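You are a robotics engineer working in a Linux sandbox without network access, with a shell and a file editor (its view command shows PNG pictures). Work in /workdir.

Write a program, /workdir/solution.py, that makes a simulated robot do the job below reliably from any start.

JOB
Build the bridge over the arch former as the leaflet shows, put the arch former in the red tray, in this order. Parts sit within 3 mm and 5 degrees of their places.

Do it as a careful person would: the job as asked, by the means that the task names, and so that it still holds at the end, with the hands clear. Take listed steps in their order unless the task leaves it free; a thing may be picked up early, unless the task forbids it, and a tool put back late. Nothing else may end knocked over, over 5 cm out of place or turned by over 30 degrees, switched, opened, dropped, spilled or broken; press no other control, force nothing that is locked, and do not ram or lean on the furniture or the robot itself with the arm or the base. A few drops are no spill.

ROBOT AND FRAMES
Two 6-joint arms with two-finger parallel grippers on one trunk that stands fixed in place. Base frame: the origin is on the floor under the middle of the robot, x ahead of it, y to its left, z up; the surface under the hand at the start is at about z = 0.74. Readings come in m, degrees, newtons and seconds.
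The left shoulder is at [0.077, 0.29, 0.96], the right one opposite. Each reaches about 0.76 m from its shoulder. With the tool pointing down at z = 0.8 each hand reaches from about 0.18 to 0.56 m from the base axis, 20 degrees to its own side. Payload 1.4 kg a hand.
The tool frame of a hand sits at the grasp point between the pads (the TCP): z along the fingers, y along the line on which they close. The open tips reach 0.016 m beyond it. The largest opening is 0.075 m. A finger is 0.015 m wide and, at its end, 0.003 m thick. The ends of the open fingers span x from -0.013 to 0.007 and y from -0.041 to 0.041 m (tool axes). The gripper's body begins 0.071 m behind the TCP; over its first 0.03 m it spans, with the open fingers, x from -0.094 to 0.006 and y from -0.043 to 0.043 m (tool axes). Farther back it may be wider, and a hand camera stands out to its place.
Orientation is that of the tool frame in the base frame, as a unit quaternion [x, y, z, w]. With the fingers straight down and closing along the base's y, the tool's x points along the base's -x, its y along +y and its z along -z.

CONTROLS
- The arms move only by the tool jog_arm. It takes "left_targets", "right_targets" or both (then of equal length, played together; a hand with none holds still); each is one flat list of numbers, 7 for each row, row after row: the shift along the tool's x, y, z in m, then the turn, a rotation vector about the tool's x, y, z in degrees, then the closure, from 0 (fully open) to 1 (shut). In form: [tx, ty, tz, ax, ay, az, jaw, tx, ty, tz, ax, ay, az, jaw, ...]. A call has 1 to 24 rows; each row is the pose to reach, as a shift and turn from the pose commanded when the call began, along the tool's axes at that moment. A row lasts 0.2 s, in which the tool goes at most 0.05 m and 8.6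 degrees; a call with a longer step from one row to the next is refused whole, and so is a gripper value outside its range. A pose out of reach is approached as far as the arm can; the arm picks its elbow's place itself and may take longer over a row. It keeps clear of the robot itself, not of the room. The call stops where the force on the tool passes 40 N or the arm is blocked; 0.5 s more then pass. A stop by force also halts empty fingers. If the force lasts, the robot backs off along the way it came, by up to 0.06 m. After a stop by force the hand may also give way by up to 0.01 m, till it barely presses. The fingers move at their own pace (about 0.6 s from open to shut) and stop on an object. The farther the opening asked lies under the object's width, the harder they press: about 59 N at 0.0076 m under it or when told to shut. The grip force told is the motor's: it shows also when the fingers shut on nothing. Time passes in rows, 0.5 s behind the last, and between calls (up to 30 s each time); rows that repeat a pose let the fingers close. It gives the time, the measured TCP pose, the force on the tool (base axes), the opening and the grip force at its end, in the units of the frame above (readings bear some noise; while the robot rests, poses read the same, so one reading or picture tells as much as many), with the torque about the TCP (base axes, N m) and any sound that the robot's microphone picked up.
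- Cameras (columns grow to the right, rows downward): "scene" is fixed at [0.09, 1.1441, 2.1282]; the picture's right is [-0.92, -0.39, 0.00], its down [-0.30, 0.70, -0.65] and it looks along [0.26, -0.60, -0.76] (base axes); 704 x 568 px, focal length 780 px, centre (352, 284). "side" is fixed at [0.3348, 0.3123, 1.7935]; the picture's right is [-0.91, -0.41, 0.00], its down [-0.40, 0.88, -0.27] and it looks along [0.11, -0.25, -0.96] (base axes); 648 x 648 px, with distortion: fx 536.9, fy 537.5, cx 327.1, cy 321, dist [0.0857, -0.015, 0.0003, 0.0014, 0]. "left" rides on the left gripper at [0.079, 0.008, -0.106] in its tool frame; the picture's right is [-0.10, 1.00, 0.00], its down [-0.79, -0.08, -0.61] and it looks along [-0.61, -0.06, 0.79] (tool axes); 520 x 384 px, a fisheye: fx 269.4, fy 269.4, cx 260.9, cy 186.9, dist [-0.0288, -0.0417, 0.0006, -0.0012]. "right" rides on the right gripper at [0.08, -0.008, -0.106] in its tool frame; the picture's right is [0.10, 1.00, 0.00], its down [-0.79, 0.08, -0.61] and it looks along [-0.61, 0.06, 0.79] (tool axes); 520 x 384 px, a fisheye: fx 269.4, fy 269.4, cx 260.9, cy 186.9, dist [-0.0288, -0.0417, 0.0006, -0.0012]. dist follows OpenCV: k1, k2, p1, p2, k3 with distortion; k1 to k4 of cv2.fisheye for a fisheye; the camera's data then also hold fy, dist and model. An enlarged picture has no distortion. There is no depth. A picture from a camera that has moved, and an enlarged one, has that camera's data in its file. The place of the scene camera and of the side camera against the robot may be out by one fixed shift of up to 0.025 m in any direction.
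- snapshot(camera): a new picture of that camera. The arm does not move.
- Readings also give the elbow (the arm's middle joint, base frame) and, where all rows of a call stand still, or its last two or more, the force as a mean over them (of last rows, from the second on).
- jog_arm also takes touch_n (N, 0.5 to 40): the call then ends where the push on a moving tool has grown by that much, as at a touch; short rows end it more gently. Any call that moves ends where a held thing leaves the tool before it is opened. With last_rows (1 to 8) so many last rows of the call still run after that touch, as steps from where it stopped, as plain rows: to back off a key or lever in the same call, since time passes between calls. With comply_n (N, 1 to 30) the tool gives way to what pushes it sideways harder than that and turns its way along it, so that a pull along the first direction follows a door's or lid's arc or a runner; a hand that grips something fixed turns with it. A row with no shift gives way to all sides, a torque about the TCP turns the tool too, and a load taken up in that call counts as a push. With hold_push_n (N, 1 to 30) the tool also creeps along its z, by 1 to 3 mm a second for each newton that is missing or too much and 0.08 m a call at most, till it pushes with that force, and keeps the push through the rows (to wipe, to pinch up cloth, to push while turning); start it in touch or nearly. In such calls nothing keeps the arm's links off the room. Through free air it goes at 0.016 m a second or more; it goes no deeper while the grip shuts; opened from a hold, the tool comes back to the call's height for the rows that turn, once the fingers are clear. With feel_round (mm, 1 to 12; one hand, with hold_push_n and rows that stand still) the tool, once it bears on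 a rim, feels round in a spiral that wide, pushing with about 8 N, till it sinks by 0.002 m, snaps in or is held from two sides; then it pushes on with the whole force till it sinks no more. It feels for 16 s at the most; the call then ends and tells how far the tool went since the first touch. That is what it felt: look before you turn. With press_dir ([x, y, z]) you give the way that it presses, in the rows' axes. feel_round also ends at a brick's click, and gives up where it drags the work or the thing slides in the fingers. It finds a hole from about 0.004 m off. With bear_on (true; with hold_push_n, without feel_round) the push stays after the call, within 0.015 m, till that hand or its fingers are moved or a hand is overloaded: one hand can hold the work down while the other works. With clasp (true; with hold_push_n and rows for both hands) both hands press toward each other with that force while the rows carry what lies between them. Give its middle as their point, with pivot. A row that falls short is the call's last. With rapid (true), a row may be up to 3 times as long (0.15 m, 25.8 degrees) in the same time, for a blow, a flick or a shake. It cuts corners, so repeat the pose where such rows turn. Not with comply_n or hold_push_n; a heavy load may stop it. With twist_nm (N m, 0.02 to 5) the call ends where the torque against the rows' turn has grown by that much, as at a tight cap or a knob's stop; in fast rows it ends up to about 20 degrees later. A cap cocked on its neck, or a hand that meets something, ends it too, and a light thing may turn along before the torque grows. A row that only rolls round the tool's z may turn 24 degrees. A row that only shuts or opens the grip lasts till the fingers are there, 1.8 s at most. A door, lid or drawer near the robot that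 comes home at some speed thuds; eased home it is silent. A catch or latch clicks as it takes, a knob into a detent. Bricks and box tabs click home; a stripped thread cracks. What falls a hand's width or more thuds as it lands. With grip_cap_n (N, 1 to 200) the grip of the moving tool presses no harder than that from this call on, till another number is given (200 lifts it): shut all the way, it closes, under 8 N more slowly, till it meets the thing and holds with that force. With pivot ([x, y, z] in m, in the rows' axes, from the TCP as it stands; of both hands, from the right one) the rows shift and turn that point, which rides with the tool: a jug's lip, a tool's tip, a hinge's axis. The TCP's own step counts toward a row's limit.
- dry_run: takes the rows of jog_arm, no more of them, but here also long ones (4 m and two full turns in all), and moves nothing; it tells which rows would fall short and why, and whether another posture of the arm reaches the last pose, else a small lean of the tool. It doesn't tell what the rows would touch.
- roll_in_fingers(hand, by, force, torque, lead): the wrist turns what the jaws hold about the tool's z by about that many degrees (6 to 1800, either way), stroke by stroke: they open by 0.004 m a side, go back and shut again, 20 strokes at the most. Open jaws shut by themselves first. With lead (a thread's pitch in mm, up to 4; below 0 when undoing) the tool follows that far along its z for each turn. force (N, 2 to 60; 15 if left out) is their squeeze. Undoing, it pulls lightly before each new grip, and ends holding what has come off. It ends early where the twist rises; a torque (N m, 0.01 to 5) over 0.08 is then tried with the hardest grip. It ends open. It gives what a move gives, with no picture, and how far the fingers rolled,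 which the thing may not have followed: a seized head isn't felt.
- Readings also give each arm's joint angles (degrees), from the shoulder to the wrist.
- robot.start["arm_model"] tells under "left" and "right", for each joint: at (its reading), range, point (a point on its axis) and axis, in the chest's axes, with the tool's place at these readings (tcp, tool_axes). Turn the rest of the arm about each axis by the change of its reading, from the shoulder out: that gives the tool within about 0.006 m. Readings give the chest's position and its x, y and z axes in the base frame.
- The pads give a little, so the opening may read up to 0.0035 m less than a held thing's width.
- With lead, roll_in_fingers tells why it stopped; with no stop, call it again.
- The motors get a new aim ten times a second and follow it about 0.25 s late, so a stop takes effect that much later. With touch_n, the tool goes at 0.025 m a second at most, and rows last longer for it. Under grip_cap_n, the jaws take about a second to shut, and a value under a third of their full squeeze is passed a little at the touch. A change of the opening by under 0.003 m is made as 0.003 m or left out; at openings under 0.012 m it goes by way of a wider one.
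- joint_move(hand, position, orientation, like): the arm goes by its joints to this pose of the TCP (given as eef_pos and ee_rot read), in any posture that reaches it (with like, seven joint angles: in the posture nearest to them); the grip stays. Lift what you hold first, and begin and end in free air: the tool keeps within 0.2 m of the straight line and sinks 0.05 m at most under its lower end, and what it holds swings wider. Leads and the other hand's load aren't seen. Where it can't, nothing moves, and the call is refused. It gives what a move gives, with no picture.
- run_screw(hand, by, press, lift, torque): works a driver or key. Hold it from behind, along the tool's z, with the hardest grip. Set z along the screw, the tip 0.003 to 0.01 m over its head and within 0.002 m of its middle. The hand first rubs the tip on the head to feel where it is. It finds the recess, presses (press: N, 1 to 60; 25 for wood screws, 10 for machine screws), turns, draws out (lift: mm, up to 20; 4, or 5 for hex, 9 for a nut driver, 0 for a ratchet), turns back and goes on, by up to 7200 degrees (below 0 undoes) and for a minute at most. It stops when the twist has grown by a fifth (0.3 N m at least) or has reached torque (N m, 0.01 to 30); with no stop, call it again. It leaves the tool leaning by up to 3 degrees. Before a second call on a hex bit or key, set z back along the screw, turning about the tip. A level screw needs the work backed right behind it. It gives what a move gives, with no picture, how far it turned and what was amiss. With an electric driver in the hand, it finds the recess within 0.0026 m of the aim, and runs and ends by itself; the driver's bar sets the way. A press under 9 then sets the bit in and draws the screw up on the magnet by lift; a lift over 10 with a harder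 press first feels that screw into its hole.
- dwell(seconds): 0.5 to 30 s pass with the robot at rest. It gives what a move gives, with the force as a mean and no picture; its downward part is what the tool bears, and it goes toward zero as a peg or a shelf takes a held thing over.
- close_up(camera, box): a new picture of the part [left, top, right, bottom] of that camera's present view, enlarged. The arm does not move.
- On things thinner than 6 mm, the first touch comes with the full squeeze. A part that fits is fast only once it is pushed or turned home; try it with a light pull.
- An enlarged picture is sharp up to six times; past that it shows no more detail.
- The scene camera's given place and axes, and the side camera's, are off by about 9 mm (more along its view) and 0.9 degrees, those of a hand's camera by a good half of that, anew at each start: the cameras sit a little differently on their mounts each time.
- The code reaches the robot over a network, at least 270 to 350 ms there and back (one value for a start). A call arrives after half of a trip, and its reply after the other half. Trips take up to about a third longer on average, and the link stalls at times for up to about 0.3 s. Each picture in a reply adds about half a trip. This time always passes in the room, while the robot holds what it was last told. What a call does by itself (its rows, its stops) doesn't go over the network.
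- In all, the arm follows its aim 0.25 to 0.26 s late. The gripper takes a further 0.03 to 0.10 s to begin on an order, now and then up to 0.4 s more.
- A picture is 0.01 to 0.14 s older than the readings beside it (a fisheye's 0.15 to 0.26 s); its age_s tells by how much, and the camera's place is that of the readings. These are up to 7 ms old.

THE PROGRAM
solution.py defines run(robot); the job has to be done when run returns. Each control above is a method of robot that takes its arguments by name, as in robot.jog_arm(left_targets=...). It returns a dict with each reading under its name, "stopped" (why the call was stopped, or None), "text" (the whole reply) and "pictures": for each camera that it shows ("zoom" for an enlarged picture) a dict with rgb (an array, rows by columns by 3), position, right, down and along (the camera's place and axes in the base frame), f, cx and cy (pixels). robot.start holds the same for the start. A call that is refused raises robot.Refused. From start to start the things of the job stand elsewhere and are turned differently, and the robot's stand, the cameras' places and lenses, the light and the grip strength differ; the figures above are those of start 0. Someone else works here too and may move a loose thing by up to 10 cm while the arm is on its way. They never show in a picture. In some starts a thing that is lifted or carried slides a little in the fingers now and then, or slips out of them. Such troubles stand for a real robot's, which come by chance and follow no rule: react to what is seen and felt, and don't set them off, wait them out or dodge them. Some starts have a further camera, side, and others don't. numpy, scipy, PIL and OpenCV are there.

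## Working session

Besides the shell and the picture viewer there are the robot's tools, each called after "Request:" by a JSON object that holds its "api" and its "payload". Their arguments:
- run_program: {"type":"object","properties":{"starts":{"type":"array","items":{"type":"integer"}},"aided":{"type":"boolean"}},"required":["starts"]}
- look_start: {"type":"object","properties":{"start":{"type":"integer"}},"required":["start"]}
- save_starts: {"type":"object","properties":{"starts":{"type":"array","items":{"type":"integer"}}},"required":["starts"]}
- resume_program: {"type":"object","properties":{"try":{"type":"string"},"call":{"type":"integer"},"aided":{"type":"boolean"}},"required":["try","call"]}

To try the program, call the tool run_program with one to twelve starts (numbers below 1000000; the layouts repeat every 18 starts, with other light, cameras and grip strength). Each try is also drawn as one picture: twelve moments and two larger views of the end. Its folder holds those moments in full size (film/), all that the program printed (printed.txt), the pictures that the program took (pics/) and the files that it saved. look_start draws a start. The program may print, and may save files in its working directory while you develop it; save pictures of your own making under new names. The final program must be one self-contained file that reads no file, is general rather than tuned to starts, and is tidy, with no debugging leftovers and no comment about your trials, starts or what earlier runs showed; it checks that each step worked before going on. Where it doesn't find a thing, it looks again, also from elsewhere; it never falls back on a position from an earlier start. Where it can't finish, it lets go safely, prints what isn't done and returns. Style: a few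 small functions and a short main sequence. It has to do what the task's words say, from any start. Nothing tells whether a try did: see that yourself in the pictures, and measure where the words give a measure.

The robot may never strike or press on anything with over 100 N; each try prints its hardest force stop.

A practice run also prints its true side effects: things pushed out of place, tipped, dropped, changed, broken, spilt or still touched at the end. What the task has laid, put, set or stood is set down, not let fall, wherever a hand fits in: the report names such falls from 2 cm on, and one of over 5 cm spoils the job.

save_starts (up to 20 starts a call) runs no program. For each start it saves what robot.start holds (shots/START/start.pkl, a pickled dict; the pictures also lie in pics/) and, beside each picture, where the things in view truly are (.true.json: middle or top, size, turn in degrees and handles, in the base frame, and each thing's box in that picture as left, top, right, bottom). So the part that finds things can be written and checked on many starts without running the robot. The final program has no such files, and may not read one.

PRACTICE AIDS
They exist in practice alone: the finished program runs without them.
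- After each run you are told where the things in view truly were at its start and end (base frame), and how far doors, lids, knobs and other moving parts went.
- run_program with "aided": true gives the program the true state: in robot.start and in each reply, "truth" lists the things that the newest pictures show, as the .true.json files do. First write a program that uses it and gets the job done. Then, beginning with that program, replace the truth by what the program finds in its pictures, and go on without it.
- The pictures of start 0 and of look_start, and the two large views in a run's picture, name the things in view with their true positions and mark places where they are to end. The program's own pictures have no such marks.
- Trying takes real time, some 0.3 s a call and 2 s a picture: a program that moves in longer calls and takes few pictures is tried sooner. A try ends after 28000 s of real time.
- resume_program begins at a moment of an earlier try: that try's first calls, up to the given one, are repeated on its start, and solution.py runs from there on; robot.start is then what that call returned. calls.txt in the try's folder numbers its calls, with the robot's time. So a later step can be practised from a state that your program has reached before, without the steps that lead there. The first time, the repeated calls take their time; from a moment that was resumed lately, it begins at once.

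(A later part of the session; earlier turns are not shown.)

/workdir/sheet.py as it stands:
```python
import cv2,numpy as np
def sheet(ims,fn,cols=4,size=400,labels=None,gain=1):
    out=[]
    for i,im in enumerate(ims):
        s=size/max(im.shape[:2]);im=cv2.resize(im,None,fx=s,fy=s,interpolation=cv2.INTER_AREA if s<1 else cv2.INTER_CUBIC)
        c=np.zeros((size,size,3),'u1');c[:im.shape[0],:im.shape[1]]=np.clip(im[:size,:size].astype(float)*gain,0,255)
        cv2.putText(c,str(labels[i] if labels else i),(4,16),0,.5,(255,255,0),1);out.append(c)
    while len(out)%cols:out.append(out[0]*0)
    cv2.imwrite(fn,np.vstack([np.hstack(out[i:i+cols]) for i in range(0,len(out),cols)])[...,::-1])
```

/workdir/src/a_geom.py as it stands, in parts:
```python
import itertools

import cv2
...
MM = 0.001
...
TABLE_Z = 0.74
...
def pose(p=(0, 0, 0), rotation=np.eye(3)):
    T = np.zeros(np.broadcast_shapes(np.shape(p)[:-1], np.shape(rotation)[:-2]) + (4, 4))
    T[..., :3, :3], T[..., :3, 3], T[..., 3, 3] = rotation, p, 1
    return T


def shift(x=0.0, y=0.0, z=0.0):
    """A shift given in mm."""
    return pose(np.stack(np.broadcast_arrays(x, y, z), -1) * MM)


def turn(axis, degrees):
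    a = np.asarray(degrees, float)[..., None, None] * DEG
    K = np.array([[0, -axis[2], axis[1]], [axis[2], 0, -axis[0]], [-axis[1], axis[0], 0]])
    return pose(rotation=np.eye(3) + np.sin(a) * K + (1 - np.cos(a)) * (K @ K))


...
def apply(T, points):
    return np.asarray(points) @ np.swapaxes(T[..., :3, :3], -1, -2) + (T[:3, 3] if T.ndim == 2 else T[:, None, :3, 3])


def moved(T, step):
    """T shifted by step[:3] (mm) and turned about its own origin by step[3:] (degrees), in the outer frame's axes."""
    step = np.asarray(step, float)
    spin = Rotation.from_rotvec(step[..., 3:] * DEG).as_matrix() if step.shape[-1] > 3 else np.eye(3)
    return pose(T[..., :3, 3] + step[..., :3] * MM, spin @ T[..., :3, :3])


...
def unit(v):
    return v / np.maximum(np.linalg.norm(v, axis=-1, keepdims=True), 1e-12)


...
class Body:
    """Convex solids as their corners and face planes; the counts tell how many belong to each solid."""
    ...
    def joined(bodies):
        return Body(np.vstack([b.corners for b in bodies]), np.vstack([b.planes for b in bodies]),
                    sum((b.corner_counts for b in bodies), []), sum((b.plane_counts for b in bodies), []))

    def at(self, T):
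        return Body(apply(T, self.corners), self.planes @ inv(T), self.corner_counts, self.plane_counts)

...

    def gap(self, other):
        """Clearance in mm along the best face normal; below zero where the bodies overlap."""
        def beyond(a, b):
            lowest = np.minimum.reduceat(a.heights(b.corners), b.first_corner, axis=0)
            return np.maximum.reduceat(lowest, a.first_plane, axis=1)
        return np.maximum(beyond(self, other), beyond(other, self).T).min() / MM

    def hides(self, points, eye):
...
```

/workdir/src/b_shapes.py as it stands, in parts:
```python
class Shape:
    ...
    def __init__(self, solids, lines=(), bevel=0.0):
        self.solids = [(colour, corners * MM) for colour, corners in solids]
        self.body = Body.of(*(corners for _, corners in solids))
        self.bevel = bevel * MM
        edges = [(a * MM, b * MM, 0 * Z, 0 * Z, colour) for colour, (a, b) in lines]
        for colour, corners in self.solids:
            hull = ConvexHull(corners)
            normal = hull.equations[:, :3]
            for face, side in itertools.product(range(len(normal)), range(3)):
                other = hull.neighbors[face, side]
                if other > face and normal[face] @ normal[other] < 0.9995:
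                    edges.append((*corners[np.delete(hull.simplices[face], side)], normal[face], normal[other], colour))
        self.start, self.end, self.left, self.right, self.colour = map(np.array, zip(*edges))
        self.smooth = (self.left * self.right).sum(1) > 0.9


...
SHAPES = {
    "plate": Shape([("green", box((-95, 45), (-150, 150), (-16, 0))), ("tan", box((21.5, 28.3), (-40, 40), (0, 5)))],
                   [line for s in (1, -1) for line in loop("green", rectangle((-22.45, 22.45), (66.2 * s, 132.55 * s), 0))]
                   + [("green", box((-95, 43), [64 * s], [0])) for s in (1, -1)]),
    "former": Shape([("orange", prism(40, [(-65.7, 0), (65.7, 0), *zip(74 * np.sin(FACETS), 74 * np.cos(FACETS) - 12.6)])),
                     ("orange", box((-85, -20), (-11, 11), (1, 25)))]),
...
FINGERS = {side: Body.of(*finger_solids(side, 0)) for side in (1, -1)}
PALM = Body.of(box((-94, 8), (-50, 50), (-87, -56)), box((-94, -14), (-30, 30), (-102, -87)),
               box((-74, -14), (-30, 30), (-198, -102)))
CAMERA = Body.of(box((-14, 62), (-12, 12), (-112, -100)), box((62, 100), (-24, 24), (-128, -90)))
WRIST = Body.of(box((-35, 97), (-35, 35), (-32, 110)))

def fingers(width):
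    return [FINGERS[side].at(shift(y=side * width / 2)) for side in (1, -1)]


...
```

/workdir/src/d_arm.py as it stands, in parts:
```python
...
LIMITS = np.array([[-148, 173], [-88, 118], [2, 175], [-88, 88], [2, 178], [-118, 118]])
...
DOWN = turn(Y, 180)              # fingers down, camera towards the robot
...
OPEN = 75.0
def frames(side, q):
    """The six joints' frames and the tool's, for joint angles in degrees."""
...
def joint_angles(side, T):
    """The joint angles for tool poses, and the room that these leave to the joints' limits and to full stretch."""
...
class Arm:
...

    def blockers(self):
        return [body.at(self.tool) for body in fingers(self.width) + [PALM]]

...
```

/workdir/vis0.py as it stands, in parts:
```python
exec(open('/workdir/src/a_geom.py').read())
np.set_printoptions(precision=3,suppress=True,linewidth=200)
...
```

```bash
cd /workdir && python3 - <<'E'
s=open('src/a_geom.py').read()
s=s.replace('''    def gap(self, other):
        """Clearance in mm along the best face normal; below zero where the bodies overlap."""
''','''    def gaps(self, other):
        """Clearance in mm from each of the other's solids, along the best face normal; below zero where they overlap."""
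''').replace("beyond(other, self).T).min() / MM\n","beyond(other, self).T).min(0) / MM\n\n    def gap(self, other):\n        return self.gaps(other).min()\n")
open('src/a_geom.py','w').write(s)
s=open('src/d_arm.py').read()
s=s.replace('''    def blockers(self):''','''    def body(self, T, width, load=()):
        """The hand at the pose T, with what it carries (bodies in the tool frame)."""
        pitch = frames(self.side, joint_angles(self.side, T)[0])[3] @ shift(z=-74)
        return Body.joined([Body.joined([*fingers(width), PALM, CAMERA, *load]).at(T), WRIST.at(pitch)])

    def room(self, T):
        """Like the room that `joints` gives, but quick for many poses."""
        q, room = joint_angles(self.side, moved(T, -self.errors[self.BASE]))
        q = q - self.errors[self.OFFSET]
        return np.minimum(room, np.minimum(q - LIMITS[:, 0], LIMITS[:, 1] - q).min(-1) - 1)

    def blockers(self):''')
open('src/d_arm.py','w').write(s)
E
cat > src/f_plan.py <<'E'


# ---------------------------------------------------------------- ways to hold, lay down and fit the parts

class Part:
    def __init__(self, kind, T):
        self.kind, self.shape, self.T, self.site = kind, SHAPES[kind], T, None

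    @property
    def body(self):
        return self.shape.body.at(self.T)

    @property
    def middle(self):
        return apply(self.T, self.shape.middle)


# Pairs of faces to grip: the closing axis, the width, the points for the fingertips, and a cost.
GRIPS = {
    "former": [(Y, 22, [(-42, 0, 11), (-60, 0, 11), (-72, 0, 11)], 1), (X, 40, [(0, 0, 40), (0, 28, 30), (0, -28, 30)], 0)],
    "abutment": [(X, 44, [(0, 3, 19), (0, 12, 24)], 0), (Y, 65.4, [(0, 0, 15)], 5), (Z, 39.2, [(0, 0, 19.6)], 3)],
    "stone": [(X, 44, [(0, 0, 11), (0, 0, 15)], 0), (Z, 26.4, [(0, 0, 13.2), (8, 0, 13.2)], 2), (Y, 31, [(0, 0, 19)], 4)],
    "pier": [(X, 44, [(0, 0, 32), (0, 0, 42)], 0.5), (Y, 25.8, [(0, 0, 30), (0, 0, 42)], 0)],
    "deck": [(X, 50, [(0, y, z) for y in (-90, -60, -30, 30, 60, 90) for z in (4, 7)], 0)],
    "lamp": [(X, 13.6, [(0, 0, 45)], 0), (X, 17.4, [(0, 0, 5)], 3)],
}
# The ways a part can lie, as the direction in its own frame that points down.
RESTS = {
    "former": [-Z, X],
    "abutment": [-Z, X, -X, Y, -Y, (0, -0.45, 0.89), (0, -0.29, 0.96)],
    "stone": [-Z, Z, (0, 0.987, -0.161), X],
    "pier": [-Z, X, Y],
    "deck": [-Z],
    "lamp": [-Z, (1, 0, 0.035)],
    "tray": [-Z],
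    "plate": [-Z],
}
GRIPS["keystone"], RESTS["keystone"] = GRIPS["stone"], RESTS["stone"]
SPARE = 16.0                     # how much wider than a part the fingers open round it


def symmetries(kind):
    return turn(Z, np.arange(0, 360, {"former": 360, "abutment": 360, "lamp": 22.5}.get(kind, 180)))


def resting(kind, down):
    """The pose of a part that lies with this direction down, its middle over the origin."""
    T = pose(rotation=Rotation.align_vectors([-Z], [down])[0].as_matrix())
    x, y, _ = apply(T, SHAPES[kind].middle)
    return pose((-x, -y, -apply(T, SHAPES[kind].body.corners)[:, 2].min())) @ T


@functools.cache
def grasps(kind):
    """Tool poses in a part's frame, with their widths and costs."""
    found = []
    for axis, width, points, cost in GRIPS[kind]:
        onto = turn(Z, 90) if axis is X else turn(X, 90) if axis is Z else np.eye(4)
        for (rank, point), lean, flip in itertools.product(enumerate(points), range(0, 360, 6), (0, 180)):
            G = shift(*point) @ onto @ turn(Y, lean) @ turn(Z, flip) @ DOWN @ shift(2, 0, -16)
            hand = Body.joined(fingers(width + 3) + [PALM, CAMERA]).at(G)
            if hand.gap(SHAPES[kind].body) > 0.9:
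                off_middle = np.linalg.norm(np.cross(axis, shift(*point)[:3, 3] - SHAPES[kind].middle)) / MM
                found.append((G, width, cost + off_middle / 30))
    return tuple(map(np.array, zip(*found)))


def upward(T):
    """The direction in which the open fingers of a hand at T slide off a part."""
    return unit(Z - T[2, 1] * T[:3, 1])


class Move:
    """A part taken up with one grasp (its index among `grasps`) and put down at `goal`."""

    def __init__(self, arm, part, start, index, goal, last):
        self.arm, self.part, self.start, self.goal, self.last = arm, part, start, goal, last
        self.grasp, self.width = grasps(part.kind)[0][index], grasps(part.kind)[1][index]
        self.opening = min(OPEN, self.width + SPARE)
        self.in_the_way = []


class Planner:
    """Finds the cheapest way from some parts to some goals, over regrasps on the table where no single grasp does it."""

    HAND_CORNERS = np.vstack([b.corners for b in fingers(50) + [PALM, CAMERA]])
    REGRASP, CLEARING = 10.0, 25.0

    def __init__(self, arms, fixed, loose):
        self.arms, self.loose = arms, loose
        self.bodies = [fixed] + [part.body for part in loose]
        self.obstacles = Body.joined(self.bodies)
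        self.first_solid = np.cumsum([0] + [len(b.corner_counts) for b in self.bodies[:-1]])

    def reach_costs(self, kind, poses):
        """For each pose of the part, the cost of each arm's grasps as far as reach and the table's top decide it."""
        G, _, base = grasps(kind)
        up = np.einsum("ni,gij->ngj", poses[:, 2], G)
        lowest = np.min([up[..., :3] @ corner for corner in self.HAND_CORNERS], 0) + up[..., 3]
        n, g = np.nonzero((lowest > TABLE_Z + MM) & (up[..., 2] < 0.1) & (abs(up[..., 1]) < 0.4))
        T = poses[n] @ G[g]
        costs = np.full((len(poses), len(self.arms), len(G)), np.inf)
        for a, arm in enumerate(self.arms):
            room = np.minimum(arm.room(T), arm.room(shift(z=20) @ T) + 1)
            awkward = 0.3 * np.clip(9 - room, 0, None) + 2 * (1 + T[:, 2, 2]) + 3 * np.clip(-T[:, 2, 0], 0, None) ** 2
            costs[n, a, g] = np.where(room > 2, base[g] + awkward, np.inf)
        return costs.reshape(len(poses), -1)

    def crowding(self, body, part):
        """The cost of a body being where it is, and the loose parts that would have to go first."""
        gaps = np.minimum.reduceat(body.gaps(self.obstacles), self.first_solid)
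        others = [(gap, other) for gap, other in zip(gaps[1:], self.loose) if other is not part]
        in_the_way = [other for gap, other in others if gap < 3]
        tightest = min([gaps[0] + 3] + [gap for gap, _ in others if gap >= 3])
        return np.inf if gaps[0] < 1 else 0.6 * max(0, 9 - tightest) + self.CLEARING * len(in_the_way), in_the_way

    def first_move(self, parts, goals, goal_costs, stages, depth=3, allowed=None):
        kind = parts[0].kind
        G, widths, _ = grasps(kind)
        starts = [(part, part.T @ S) for part in parts for S in symmetries(kind)]
        poses = np.concatenate([[T for _, T in starts], goals, stages])
        costs = self.reach_costs(kind, poses)
        at_start, at_goal, at_stage = np.split(costs, np.cumsum([len(starts), len(goals)]))
        at_goal += goal_costs[:, None] + (0 if allowed is None else np.tile(np.where(allowed, 0, np.inf), len(self.arms)))
        checked = {}
        for _ in range(3000):
            way = self.cheapest(at_start, at_goal, at_stage, depth)
            if way is None:
                return None
            part, start = starts[way[0][0]]
            fresh = [key for key in way if key not in checked]
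            for node, k in fresh:
                arm, g = self.arms[k // len(G)], k % len(G)
                hand = arm.body(poses[node] @ G[g], np.array([widths[g], min(OPEN, widths[g] + SPARE)]))
                extra, checked[node, k] = self.crowding(hand, part)
                costs[node, k] += extra
            if not fresh:
                (_, k), (node, _) = way[:2]
                move = Move(self.arms[k // len(G)], part, start, k % len(G), poses[node], len(way) == 2)
                move.in_the_way = [other for key in way for other in checked[key]]
                move.hands = [self.arms[k // len(G)].body(poses[node] @ G[k % len(G)], OPEN) for node, k in way]
                return move

    def cheapest(self, at_start, at_goal, at_stage, depth):
        """The (pose, grasp) pairs at which the part is taken up and put down on the cheapest way."""
        holding, lying = [at_goal.min(0)], []
        for _ in range(depth if len(at_stage) else 0):
            if (at_start + holding[-1]).min() < self.REGRASP * len(holding):
                break
            lying.append(self.REGRASP + (at_stage + holding[-1]).min(1))
            holding.append((at_stage + lying[-1][:, None]).min(0))
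        totals = np.array([at_start + h for h in holding])
        if not np.isfinite(totals.min()):
            return None
        regrasps, start, k = np.unravel_index(totals.argmin(), totals.shape)
        way = [(start, k)]
        for level in reversed(range(regrasps)):
            stage = (at_stage[:, k] + lying[level]).argmin()
            node = len(at_start) + len(at_goal) + stage
            way.append((node, k))
            k = (at_stage[stage] + holding[level]).argmin()
            way.append((node, k))
        return way + [(len(at_start) + at_goal[:, k].argmin(), k)]
E
python3 - <<'E'
s=open('src/a_geom.py').read()
s=s.replace("import itertools\n","import functools\nimport itertools\n",1)
open('src/a_geom.py','w').write(s)
s=open('src/b_shapes.py').read()
s=s.replace("        self.bevel = bevel * MM\n","        self.bevel, self.middle = bevel * MM, (self.solids[0][1].min(0) + self.solids[0][1].max(0)) / 2\n")
s=s.replace('''def fingers(width):
    return [FINGERS[side].at(shift(y=side * width / 2)) for side in (1, -1)]''','''def fingers(widths):
    return [FINGERS[side].at(shift(y=side * width / 2)) for side in (1, -1) for width in np.ravel(widths)]''')
open('src/b_shapes.py','w').write(s)
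E
python3 - <<'E'
from lib import *
for k in GRIPS:
    t=time.time();G=grasps(k);print(k,len(G[0]),time.time()-t)
E
```

```text
former 455 0.12196660041809082
abutment 426 0.09640979766845703
stone 562 0.1047208309173584
pier 480 0.08998823165893555
deck 868 0.26304030418395996
lamp 212 0.05028891563415527
keystone 562 0.10380840301513672
```

```bash
cd /workdir; ls; wc -l src/*.py lib.py exp.py; cat src/a_geom.py src/b_shapes.py
```

```text
__pycache__
col1.py
dev0.py
exp.py
fing1.py
fing2.py
kcal.pkl
kcal.py
kcal2.py
kin0.py
lay.py
lib.py
meas1.py
meas2.py
meas3.py
meas4.py
mont.py
pics
q1.py
q2.py
q3.py
runs
sheet.py
shots
solution.py
src
start0
t1.py
vis0.py
  131 src/a_geom.py
   90 src/b_shapes.py
  112 src/c_vision.py
  179 src/d_arm.py
  163 src/f_plan.py
   22 lib.py
   60 exp.py
  757 total
import functools
import itertools

import cv2
import numpy as np
from scipy import ndimage
from scipy.spatial import ConvexHull
from scipy.spatial.transform import Rotation

MM = 0.001
DEG = np.pi / 180
X, Y, Z = np.eye(3)
TABLE_Z = 0.74


class Trouble(Exception):
    """A step did not work out; the text says what was seen or felt."""


# ---------------------------------------------------------------- poses: 4 x 4 matrices, single or stacked

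def pose(p=(0, 0, 0), rotation=np.eye(3)):
    T = np.zeros(np.broadcast_shapes(np.shape(p)[:-1], np.shape(rotation)[:-2]) + (4, 4))
    T[..., :3, :3], T[..., :3, 3], T[..., 3, 3] = rotation, p, 1
    return T


def shift(x=0.0, y=0.0, z=0.0):
    """A shift given in mm."""
    return pose(np.stack(np.broadcast_arrays(x, y, z), -1) * MM)


def turn(axis, degrees):
    a = np.asarray(degrees, float)[..., None, None] * DEG
    K = np.array([[0, -axis[2], axis[1]], [axis[2], 0, -axis[0]], [-axis[1], axis[0], 0]])
    return pose(rotation=np.eye(3) + np.sin(a) * K + (1 - np.cos(a)) * (K @ K))


def inv(T):
    R = np.swapaxes(T[..., :3, :3], -1, -2)
    return pose(-(R @ T[..., :3, 3:])[..., 0], R)


def apply(T, points):
    return np.asarray(points) @ np.swapaxes(T[..., :3, :3], -1, -2) + (T[:3, 3] if T.ndim == 2 else T[:, None, :3, 3])


def moved(T, step):
    """T shifted by step[:3] (mm) and turned about its own origin by step[3:] (degrees), in the outer frame's axes."""
    step = np.asarray(step, float)
    spin = Rotation.from_rotvec(step[..., 3:] * DEG).as_matrix() if step.shape[-1] > 3 else np.eye(3)
    return pose(T[..., :3, 3] + step[..., :3] * MM, spin @ T[..., :3, :3])


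def between(A, B):
    """The step that takes A to B."""
    spin = Rotation.from_matrix(B[..., :3, :3] @ np.swapaxes(A[..., :3, :3], -1, -2))
    return np.concatenate([(B[..., :3, 3] - A[..., :3, 3]) / MM, spin.as_rotvec() / DEG], -1)


def apart(A, B):
    """Distance in mm and angle in degrees between two poses."""
    step = between(A, B)
    return np.linalg.norm(step[..., :3], axis=-1), np.linalg.norm(step[..., 3:], axis=-1)


def unit(v):
    return v / np.maximum(np.linalg.norm(v, axis=-1, keepdims=True), 1e-12)


# ---------------------------------------------------------------- bodies made of convex solids

def box(x, y, z):
    return np.array(list(itertools.product(x, y, z)), float)


def prism(length, outline):
    """An outline in (y, z), drawn out along x."""
    return np.array([(x, y, z) for x in (-length / 2, length / 2) for y, z in outline], float)


def lathe(outline, x=0.0, y=0.0, sides=16):
    """An outline in (radius, z), turned about an upright axis."""
    angles = np.arange(sides) * 2 * np.pi / sides
    return np.array([(x + r * np.cos(a), y + r * np.sin(a), z) for r, z in outline for a in angles])


class Body:
    """Convex solids as their corners and face planes; the counts tell how many belong to each solid."""

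    def __init__(self, corners, planes, corner_counts, plane_counts):
        self.corners, self.planes = corners, planes
        self.corner_counts, self.plane_counts = list(corner_counts), list(plane_counts)
        self.first_corner = np.cumsum([0] + self.corner_counts[:-1])
        self.first_plane = np.cumsum([0] + self.plane_counts[:-1])

    @staticmethod
    def of(*solids):
        """From corner lists in mm."""
        planes = [np.unique(ConvexHull(solid * MM).equations.round(7), axis=0) for solid in solids]
        return Body(np.vstack(solids) * MM, np.vstack(planes), map(len, solids), map(len, planes))

    @staticmethod
    def joined(bodies):
        return Body(np.vstack([b.corners for b in bodies]), np.vstack([b.planes for b in bodies]),
                    sum((b.corner_counts for b in bodies), []), sum((b.plane_counts for b in bodies), []))

    def at(self, T):
        return Body(apply(T, self.corners), self.planes @ inv(T), self.corner_counts, self.plane_counts)

    def heights(self, points):
        return points @ self.planes[:, :3].T + self.planes[:, 3]

    def gaps(self, other):
        """Clearance in mm from each of the other's solids, along the best face normal; below zero where they overlap."""
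        def beyond(a, b):
            lowest = np.minimum.reduceat(a.heights(b.corners), b.first_corner, axis=0)
            return np.maximum.reduceat(lowest, a.first_plane, axis=1)
        return np.maximum(beyond(self, other), beyond(other, self).T).min(0) / MM

    def gap(self, other):
        return self.gaps(other).min()

    def hides(self, points, eye):
        """Which of the points cannot be seen from the eye."""
        a, b = self.heights(points) + 0.15 * MM, self.heights(eye) + 0.15 * MM
        with np.errstate(divide="ignore", invalid="ignore"):
            t = a / (a - b)
        enter = np.maximum.reduceat(np.where(a > b, t, 0), self.first_plane, axis=1).clip(0)
        leave = np.minimum.reduceat(np.where(a < b, t, 1), self.first_plane, axis=1).clip(None, 1)
        return (enter < leave).any(1)


class Shape:
    """A thing's solids as (colour, corners in mm), with their edges and with the lines that show on them."""

    def __init__(self, solids, lines=(), bevel=0.0):
        self.solids = [(colour, corners * MM) for colour, corners in solids]
        self.body = Body.of(*(corners for _, corners in solids))
        self.bevel, self.middle = bevel * MM, (self.solids[0][1].min(0) + self.solids[0][1].max(0)) / 2
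        edges = [(a * MM, b * MM, 0 * Z, 0 * Z, colour) for colour, (a, b) in lines]
        for colour, corners in self.solids:
            hull = ConvexHull(corners)
            normal = hull.equations[:, :3]
            for face, side in itertools.product(range(len(normal)), range(3)):
                other = hull.neighbors[face, side]
                if other > face and normal[face] @ normal[other] < 0.9995:
                    edges.append((*corners[np.delete(hull.simplices[face], side)], normal[face], normal[other], colour))
        self.start, self.end, self.left, self.right, self.colour = map(np.array, zip(*edges))
        self.smooth = (self.left * self.right).sum(1) > 0.9


# ---------------------------------------------------------------- the kit, in mm: x across the bridge, y along it, z up

def peg(x, y, z, height):
    return "tan", lathe([(3, z), (3, z + height - 3), (1.5, z + height)], x, y)


def loop(colour, points):
    points = np.array(points, float)
    return [(colour, pair) for pair in zip(points, np.roll(points, 1, axis=0))]


def rectangle(x, y, z):
    return box(x, y, [z])[[0, 1, 3, 2]]


FACETS = np.linspace(-62.7, 62.7, 8) * DEG
WEDGE = prism(44, [(-11.37, 0), (11.37, 0), (15.68, 26.38), (-15.68, 26.38)])
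SHAPES = {
    "plate": Shape([("green", box((-95, 45), (-150, 150), (-16, 0))), ("tan", box((21.5, 28.3), (-40, 40), (0, 5)))],
                   [line for s in (1, -1) for line in loop("green", rectangle((-22.45, 22.45), (66.2 * s, 132.55 * s), 0))]
                   + [("green", box((-95, 43), [64 * s], [0])) for s in (1, -1)]),
    "former": Shape([("orange", prism(40, [(-65.7, 0), (65.7, 0), *zip(74 * np.sin(FACETS), 74 * np.cos(FACETS) - 12.6)])),
                     ("orange", box((-85, -20), (-11, 11), (1, 25)))]),
    "abutment": Shape([("grey", prism(44, [(-32.7, 0), (32.7, 0), (32.7, 39.2), (-9.2, 39.2), (-32.7, 27.3)])),
                       peg(11, 17.85, 39.2, 8.3), peg(-11, 17.85, 39.2, 8.3)]),
    "stone": Shape([("tan", WEDGE)]),
    "keystone": Shape([("red", WEDGE)]),
    "pier": Shape([("tan", box((-22, 22), (-12.9, 12.9), (0, 55.6))), peg(0, 0, 55.6, 9)]),
    "deck": Shape([("grey", box((-25, 25), (-140, 140), (0, 8))), peg(0, 0, 8, 10)]
                  + [("tan", box((21 * s, 25 * s), (-140, 140), (8, 16))) for s in (1, -1)],
                  [line for s in (1, -1) for line in loop("grey", lathe([(3.9, 8)], 0, 117 * s, 12))]),
    "lamp": Shape([("bottle", lathe([(8.7, 0), (8.7, 11.7), (2.5, 16.2)])), ("bottle", lathe([(2.5, 16.2), (2.5, 44)])),
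                   ("", lathe([(6.8, 44), (6.8, 55), (0.8, 61)]))]),
    "tray": Shape([("red", box((-95, 95), (-80, 80), (0, 4)))]
                  + [("red", box((-95, 95), (76 * s, 80 * s), (0, 25))) for s in (1, -1)]
                  + [("red", box((91 * s, 95 * s), (-80, 80), (0, 25))) for s in (1, -1)]),
}


# ---------------------------------------------------------------- the hand, in the tool frame

def finger_solids(side, width):
    def section(z, back, thickness):
        inner = width / 2 - 0.14 + (16 - z) * 0.034
        return box((back, 6), (side * inner, side * (inner + thickness)), [z])
    sections = [section(16, -6.8, 3.2), section(-8, -26.6, 5.5), section(-28, -43.1, 13.7),
                np.vstack([section(-48, -90, 21), section(-66, -92, 23)])]
    return [np.vstack(pair) for pair in zip(sections, sections[1:])]


FINGERS = {side: Body.of(*finger_solids(side, 0)) for side in (1, -1)}
PALM = Body.of(box((-94, 8), (-50, 50), (-87, -56)), box((-94, -14), (-30, 30), (-102, -87)),
               box((-74, -14), (-30, 30), (-198, -102)))
CAMERA = Body.of(box((-14, 62), (-12, 12), (-112, -100)), box((62, 100), (-24, 24), (-128, -90)))
WRIST = Body.of(box((-35, 97), (-35, 35), (-32, 110)))


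def fingers(widths):
    return [FINGERS[side].at(shift(y=side * width / 2)) for side in (1, -1) for width in np.ravel(widths)]


def finger_outline(width):
    """The lines that bound the fingers in the hand camera's picture."""
    lines = []
    for side in (1, -1):
        tip, middle = finger_solids(side, width)[:2]
        path = [middle[7], tip[7], tip[3], tip[2], tip[0], middle[4]]
        lines += [("", pair) for pair in zip(path, path[1:])]
    return Shape([("", box((-94, -74), (-15, 15), (-102, -87)))], lines)
```

```bash
cd /workdir; cat src/c_vision.py src/d_arm.py
```

```text
# ---------------------------------------------------------------- pictures

class View:
    """A pinhole picture, taken from the camera pose T."""

    def __init__(self, picture, T):
        self.image = picture["rgb"].astype(np.float32)
        self.f, self.centre, self.T = picture["f"], np.array([picture["cx"], picture["cy"]]), T
        self.size = np.array(self.image.shape[1::-1])

    def project(self, points):
        """Pixels and depths."""
        c = apply(inv(self.T), points)
        depth = np.maximum(c[..., 2:], MM)
        return c[..., :2] / depth * self.f + self.centre, depth[..., 0]


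def edge_points(shape, T, view, blockers, spacing=5):
    """Points along the visible edges of a shape: their pixels, the pixels' normals, and how a step of T moves them."""
    eye = view.T[:3, 3]
    sight = apply(inv(T), eye) - shape.start
    left, right = (sight * shape.left).sum(1) >= 0, (sight * shape.right).sum(1) >= 0
    edges = np.flatnonzero(np.where(shape.smooth, left ^ right, left | right))
    span = shape.end - shape.start
    reach = np.maximum(np.linalg.norm(sight - span / 2, axis=1), 0.08)
    count = np.maximum(np.linalg.norm(span, axis=1) / reach * view.f / spacing, 1).astype(int)[edges]
    edge = np.repeat(edges, count)
    local = shape.start[edge] + span[edge] * np.concatenate([(np.arange(n) + 0.5) / n for n in count])[:, None]
    points = apply(T, local)
    pixels, depth = view.project(points)
    keep = np.flatnonzero((pixels > 4).all(1) & (pixels < view.size - 5).all(1) & (depth > 0.03))
    keep = keep[~Body.joined([shape.body.at(T), *blockers]).hides(points[keep], eye)]
    edge, points, pixels, depth = edge[keep], points[keep], pixels[keep], depth[keep]

    across = unit(np.cross(span[edge] @ T[:3, :3].T, points - eye))
    faces = (shape.left[edge] + shape.right[edge]) @ T[:3, :3].T
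    across *= np.where((across * faces).sum(1) < 0, -1, 1)[:, None]
    flat = across @ view.T[:3, :2]
    gain = view.f / depth / np.maximum(np.linalg.norm(flat, axis=1), 0.1)
    outline = (left ^ right)[edge]
    rounding = shape.bevel * ((across * faces).sum(1) / (1 + (shape.left * shape.right).sum(1)[edge]) - 1) * outline
    normals = unit(flat)
    pixels = pixels - normals * (rounding * gain)[:, None]
    slopes = np.hstack([across * MM, np.cross(points - T[:3, 3], across) * DEG]) * gain[:, None]
    return pixels, normals, slopes, edge, outline


def edge_strengths(view, pixels, normals, reach):
    """How clearly an edge shows at each whole-pixel offset along the normals."""
    offsets = np.arange(-reach - 2, reach + 3)
    tangents = normals[:, ::-1] * [1, -1]
    grid = (pixels[:, None, None] + normals[:, None, None] * offsets[:, None, None]
            + tangents[:, None, None] * np.linspace(-3, 3, 5)[:, None]).astype(np.float32)
    profile = cv2.remap(view.image, grid.reshape(len(pixels), -1, 2), None, cv2.INTER_LINEAR, borderMode=cv2.BORDER_REPLICATE)
    profile = profile.reshape(len(pixels), len(offsets), 5, 3).mean(2)
    return np.linalg.norm(ndimage.gaussian_filter1d(profile, 1.1, axis=1, order=1), axis=2)[:, 2:-2]


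def crests(strength):
    """Weights from 0 to 1 at the maxima of the edge strengths, and the maxima's exact offsets."""
    a, b, c = strength[:, :-2], strength[:, 1:-1], strength[:, 2:]
    offsets = np.arange(b.shape[1]) - b.shape[1] // 2 + np.clip(0.5 * (a - c) / np.minimum(a - 2 * b + c, -1e-6), -1, 1)
    return ((b >= a) & (b > c)) * b * b / (b * b + 9), offsets


class Fit:
    """Where a shape's edges lie best on those of a picture, starting from a guess that is good to `spread` (mm, degrees)."""

    def __init__(self, shape, guess, view, spread, blockers=()):
        self.shape, self.guess, self.view, self.blockers = shape, guess, view, blockers
        self.spread = np.resize(np.repeat(spread, 3) if len(spread) == 2 else spread, 6).astype(float)
        self.T, self.score, self.information, self.count = guess, 0.0, np.zeros((6, 6)), 0
        for reach, trials in ((None, 40), (8, 8), (4, 1), (4, 1)):
            if not self.improve(reach, trials):
                break

    def improve(self, reach, trials):
        pixels, normals, slopes, edge, outline = edge_points(self.shape, self.T, self.view, self.blockers)
        self.count = len(pixels)
        if self.count < 15:
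            self.score = 0.0
            return False
        play = np.sqrt(((slopes * self.spread) ** 2).sum(1)).mean()
        reach = reach or int(np.clip(2.5 * play, 6, 60))
        weights, offsets = crests(edge_strengths(self.view, pixels, normals, reach))
        best = np.argsort(-weights, axis=1)[:, :max(2, reach // 4)]
        weights, offsets = np.take_along_axis(weights, best, 1), np.take_along_axis(offsets, best, 1)
        prior, drift = np.diag(self.spread ** -2), between(self.guess, self.T)

        def support(steps, blur):
            misses = offsets - (steps @ slopes.T)[..., None]
            near = weights / (1 + (misses / blur) ** 2) ** 2
            return near, 0.5 * near.max(-1).sum(-1) - 0.5 * (((steps + drift) / self.spread) ** 2).sum(-1)

        steps = np.random.default_rng(0).normal(size=(10 * trials, 6)) * self.spread * min(1, 0.4 * reach / play)
        steps[0] = 0
        if trials > 1:
            steps = steps[np.r_[0, np.argsort(-support(steps, reach / 4)[1])[:trials // 3]]]
        steps = steps[:trials]
        for blur in np.geomspace(reach / 3, 1.2, 7):
            near = support(steps, blur)[0]
            share = near.max(-1) / blur ** 2
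            goal = (near ** 2 * offsets).sum(-1) / np.maximum((near ** 2).sum(-1), 1e-12)
            information = np.einsum("tn,ni,nj->tij", share, slopes, slopes, optimize=True)
            steps = np.linalg.solve(information + prior, ((share * goal) @ slopes - prior @ drift)[..., None])[..., 0]
        near, merit = support(steps, 1.5)
        winner = merit.argmax()
        self.T, self.information = moved(self.T, steps[winner]), information[winner]
        self.score = float(near[winner].max(-1).mean())
        return True


# ---------------------------------------------------------------- the arms

LIMITS = np.array([[-148, 173], [-88, 118], [2, 175], [-88, 88], [2, 178], [-118, 118]])
UPPER_ARM, FOREARM, FOREARM_BEND = 264, np.hypot(245, 60), np.degrees(np.arctan2(60, 245))
STRETCH = 516                    # the farthest that the fourth joint goes from the second
DOWN = turn(Y, 180)              # fingers down, camera towards the robot
HAND = DOWN @ shift(44, 0, 166.3)
OPEN = 75.0


def frames(side, q):
    """The six joints' frames and the tool's, for joint angles in degrees."""
    q = np.moveaxis(q, -1, 0)
    links = [shift(60, 300 * side, 960) @ turn(Z, -side * q[0]), shift(20) @ turn(Y, q[1]),
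             shift(z=UPPER_ARM) @ turn(Y, q[2] - 90), shift(245, 0, 60) @ turn(Y, q[3] - 90),
             shift(z=-74) @ turn(X, side * (q[4] - 90)), turn(Z, side * q[5]), HAND]
    return list(itertools.accumulate(links, np.matmul))


def joint_angles(side, T):
    """The joint angles for tool poses, and the room that these leave to the joints' limits and to full stretch."""
    T = T @ inv(HAND)
    x, y, z = np.moveaxis(T[..., :3, 3] / MM - [60, 300 * side, 960], -1, 0)
    heading = np.arctan2(y, x) / DEG
    M = turn(Z, -heading) @ T
    pitch, roll, spin = np.arctan2(M[..., 0, 2], M[..., 2, 2]), np.arcsin(-M[..., 1, 2].clip(-1, 1)), np.arctan2(M[..., 1, 0], M[..., 1, 1])
    out, up = np.hypot(x, y) - 20 + 74 * np.sin(pitch), z + 74 * np.cos(pitch)
    stretch = np.hypot(out, up)
    bend = np.arccos(((stretch ** 2 - UPPER_ARM ** 2 - FOREARM ** 2) / (2 * UPPER_ARM * FOREARM)).clip(-1, 1))
    shoulder = (np.arctan2(out, up) - np.arctan2(FOREARM * np.sin(bend), UPPER_ARM + FOREARM * np.cos(bend))) / DEG
    elbow = bend / DEG + FOREARM_BEND
    q = np.stack([-side * heading, shoulder, elbow, pitch / DEG + 180 - shoulder - elbow,
                  side * roll / DEG + 90, side * spin / DEG], -1)
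    return q, np.minimum(np.minimum(q - LIMITS[:, 0], LIMITS[:, 1] - q).min(-1), STRETCH - stretch)


def weight_torques(side, q):
    """Roughly what the arm's own weight puts on each joint, in N m."""
    F = frames(side, q)
    at = [T[..., :3, 3] for T in F]
    loads = [(1, 12, (at[1] + at[2]) / 2), (2, 10, (at[2] + at[3]) / 2), (3, 8, at[4]), (5, 7, at[4] + 0.07 * F[6][..., :3, 2])]
    axes = [-side * Z, Y, Y, Y, side * X, side * Z]
    return np.stack([(np.cross(Z, sum(w * (c - at[j]) for last, w, c in loads if j <= last)) * (F[j][..., :3, :3] @ axes[j])).sum(-1)
                     for j in range(6)], -1)


def picture_pose(picture):
    u, _, v = np.linalg.svd(np.array([picture["right"], picture["down"], picture["along"]]).T)
    return pose(picture["position"], u @ v)


class Arm:
    """One arm. It learns how far its tool and camera truly lie from the readings, and is steered in true poses."""

    # The errors: shift of the base (mm), joint offsets (degrees), joint sag (degrees per N m), step of the camera on its mount.
    BASE, OFFSET, SAG, MOUNT = slice(0, 3), slice(3, 9), slice(9, 15), slice(15, 21)
    DOUBT = np.array([15, 15, 4, 2.5, 2, 2, 4, 4, 4, 0.01, 0.2, 0.2, 0.5, 0.7, 0.7, 6, 6, 6, 0.7, 0.7, 0.7])

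    def __init__(self, robot, name):
        self.robot, self.name, self.side = robot, name, 1 if name == "left" else -1
        self.errors, self.covariance = np.zeros(21), np.diag(self.DOUBT ** 2)
        self.lens = robot.start["pictures"][name]
        self.take(robot.dwell(seconds=0.5))
        self.aim, self.opening = self.read, OPEN
        self.given_mount = inv(self.read) @ picture_pose(robot.snapshot(camera=name)["pictures"][name])

    def take(self, reply):
        self.read = pose(reply[self.name + "_eef_pos"], Rotation.from_quat(reply[self.name + "_ee_rot"]).as_matrix())
        self.width, self.force = reply[self.name + "_grip_width"] / MM, np.array(reply[self.name + "_force"])

    def true_pose(self, read, errors):
        q = joint_angles(self.side, read)[0]
        bent = q + errors[..., self.OFFSET] + errors[..., self.SAG] * weight_torques(self.side, q)
        return moved(read @ inv(frames(self.side, q)[-1]) @ frames(self.side, bent)[-1], errors[..., self.BASE])

    @property
    def tool(self):
        return self.true_pose(self.read, self.errors)

    @property
    def mount(self):
        return moved(self.given_mount, self.errors[self.MOUNT])

    def joints(self, T):
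        """The joint readings that put the tool truly at T, and the room that they leave."""
        q, room = joint_angles(self.side, moved(T, -self.errors[self.BASE]))
        q = q - self.errors[self.OFFSET] - self.errors[self.SAG] * weight_torques(self.side, q)
        return q, np.minimum(room, np.minimum(q - LIMITS[:, 0], LIMITS[:, 1] - q).min(-1))

    def learn(self, predict, fit):
        """Kalman update of the errors from a fit; predict tells for given errors where its shape should have shown."""
        noise = np.linalg.inv(fit.information + np.eye(6) * 1e-4) + np.diag([0.2, 0.2, 0.2, 0.05, 0.05, 0.05]) ** 2
        errors = self.errors
        for _ in range(3):
            steps = between(fit.T, predict(errors + np.vstack([np.zeros(21), np.eye(21) * 0.01])))
            H = (steps[1:] - steps[0]).T / 0.01
            play = H[:, self.OFFSET] * 0.1
            gain = self.covariance @ H.T @ np.linalg.inv(H @ self.covariance @ H.T + noise + play @ play.T)
            errors = self.errors + gain @ (H @ (errors - self.errors) - steps[0])
        self.errors, self.covariance = errors, self.covariance - gain @ H @ self.covariance

    def learn_landmark(self, T, fit):
        read = self.read
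        self.learn(lambda e: fit.view.T @ inv(self.true_pose(read, e) @ moved(self.given_mount, e[:, self.MOUNT])) @ T, fit)

    def learn_mount(self, fit):
        self.learn(lambda e: fit.view.T @ inv(moved(self.given_mount, e[:, self.MOUNT])), fit)

    def body(self, T, width, load=()):
        """The hand at the pose T, with what it carries (bodies in the tool frame)."""
        pitch = frames(self.side, joint_angles(self.side, T)[0])[3] @ shift(z=-74)
        return Body.joined([Body.joined([*fingers(width), PALM, CAMERA, *load]).at(T), WRIST.at(pitch)])

    def room(self, T):
        """Like the room that `joints` gives, but quick for many poses."""
        q, room = joint_angles(self.side, moved(T, -self.errors[self.BASE]))
        q = q - self.errors[self.OFFSET]
        return np.minimum(room, np.minimum(q - LIMITS[:, 0], LIMITS[:, 1] - q).min(-1) - 1)

    def blockers(self):
        return [body.at(self.tool) for body in fingers(self.width) + [PALM]]

    def look(self, points, border=12):
        """An enlarged picture of the points."""
        lens = self.lens
        K = np.array([[lens["f"], 0, lens["cx"]], [0, lens["fy"], lens["cy"]], [0, 0, 1]])
        seen = apply(inv(self.tool @ self.mount), points)
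        seen[:, 2] = np.maximum(seen[:, 2], MM)
        pixels = cv2.fisheye.projectPoints(seen[None], np.zeros(3), np.zeros(3), K, np.array(lens["dist"]))[0][0]
        frame = np.array([lens["cx"], lens["cy"]]) + np.array([[-180], [180]])
        low, high = np.clip([pixels.min(0) - border, pixels.max(0) + border], *frame)
        half = max((high - low).max() / 2, 45)
        middle = np.clip((low + high) / 2, frame[0] + half, frame[1] - half)
        picture = self.robot.close_up(camera=self.name, box=np.r_[middle - half, middle + half].round().astype(int).tolist())["pictures"]["zoom"]
        self.read = picture_pose(picture) @ inv(self.given_mount)
        return View(picture, self.tool @ self.mount)

    def play(self, poses, openings, touching=False, **options):
        """Sends poses (as read) and openings (mm) as rows; gives the reason if the robot stopped.

        Rows count from the commanded pose, which the robot does not tell: `aim` tracks it, and in free air the readings correct it.
        """
        openings = np.broadcast_to(openings, len(poses))
        for first in range(0, len(poses), 24):
            part = slice(first, first + 24)
            steps = between(np.eye(4), inv(self.aim) @ poses[part]) * [MM, MM, MM, 1, 1, 1]
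            rows = np.column_stack([steps, np.clip(1 - openings[part] / OPEN, 0, 1)])
            reply = self.robot.jog_arm(**{self.name + "_targets": rows.ravel().tolist()}, **options)
            self.take(reply)
            self.aim, self.opening = poses[part][-1], openings[part][-1]
            lag = between(self.aim, self.read)
            if reply["stopped"] or "out of reach" in reply["text"]:
                self.aim = self.read
                return reply["stopped"] or "out of reach"
            if not touching:
                self.aim = moved(self.aim, lag / 2)

    def follow(self, waypoints, pace=35.0, **options):
        """Goes by the joints through the waypoints (joint angles), at most `pace` mm a row."""
        path = [joint_angles(self.side, self.aim)[0], *waypoints]
        fine = np.vstack([path[0]] + [np.linspace(a, b, 41)[1:] for a, b in zip(path, path[1:])])
        T = frames(self.side, fine)[-1]
        distance, angle = apart(T[:-1], T[1:])
        way = np.r_[0, np.cumsum(np.maximum(distance / pace, angle / min(7.5, pace / 3)) + 1e-6)]
        marks = np.linspace(0, way[-1], int(way[-1]) + 2)[1:]
        q = np.column_stack([np.interp(marks, way, joint) for joint in fine.T])
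        return self.play(frames(self.side, q)[-1], self.opening, **options)

    def move(self, T, pace=10.0, **options):
        """Goes straight to the true pose T."""
        goal = frames(self.side, self.joints(T)[0])[-1]
        distance, angle = apart(self.aim, goal)
        count = int(max(distance / pace, angle / min(7.5, pace / 2))) + 1
        return self.play(moved(self.aim, np.outer(np.arange(1, count + 1) / count, between(self.aim, goal))), self.opening, **options)

    def grip(self, opening, rows=1, **options):
        return self.play(np.repeat(self.aim[None], rows, 0), np.linspace(self.opening, opening, rows + 1)[1:], **options)
```

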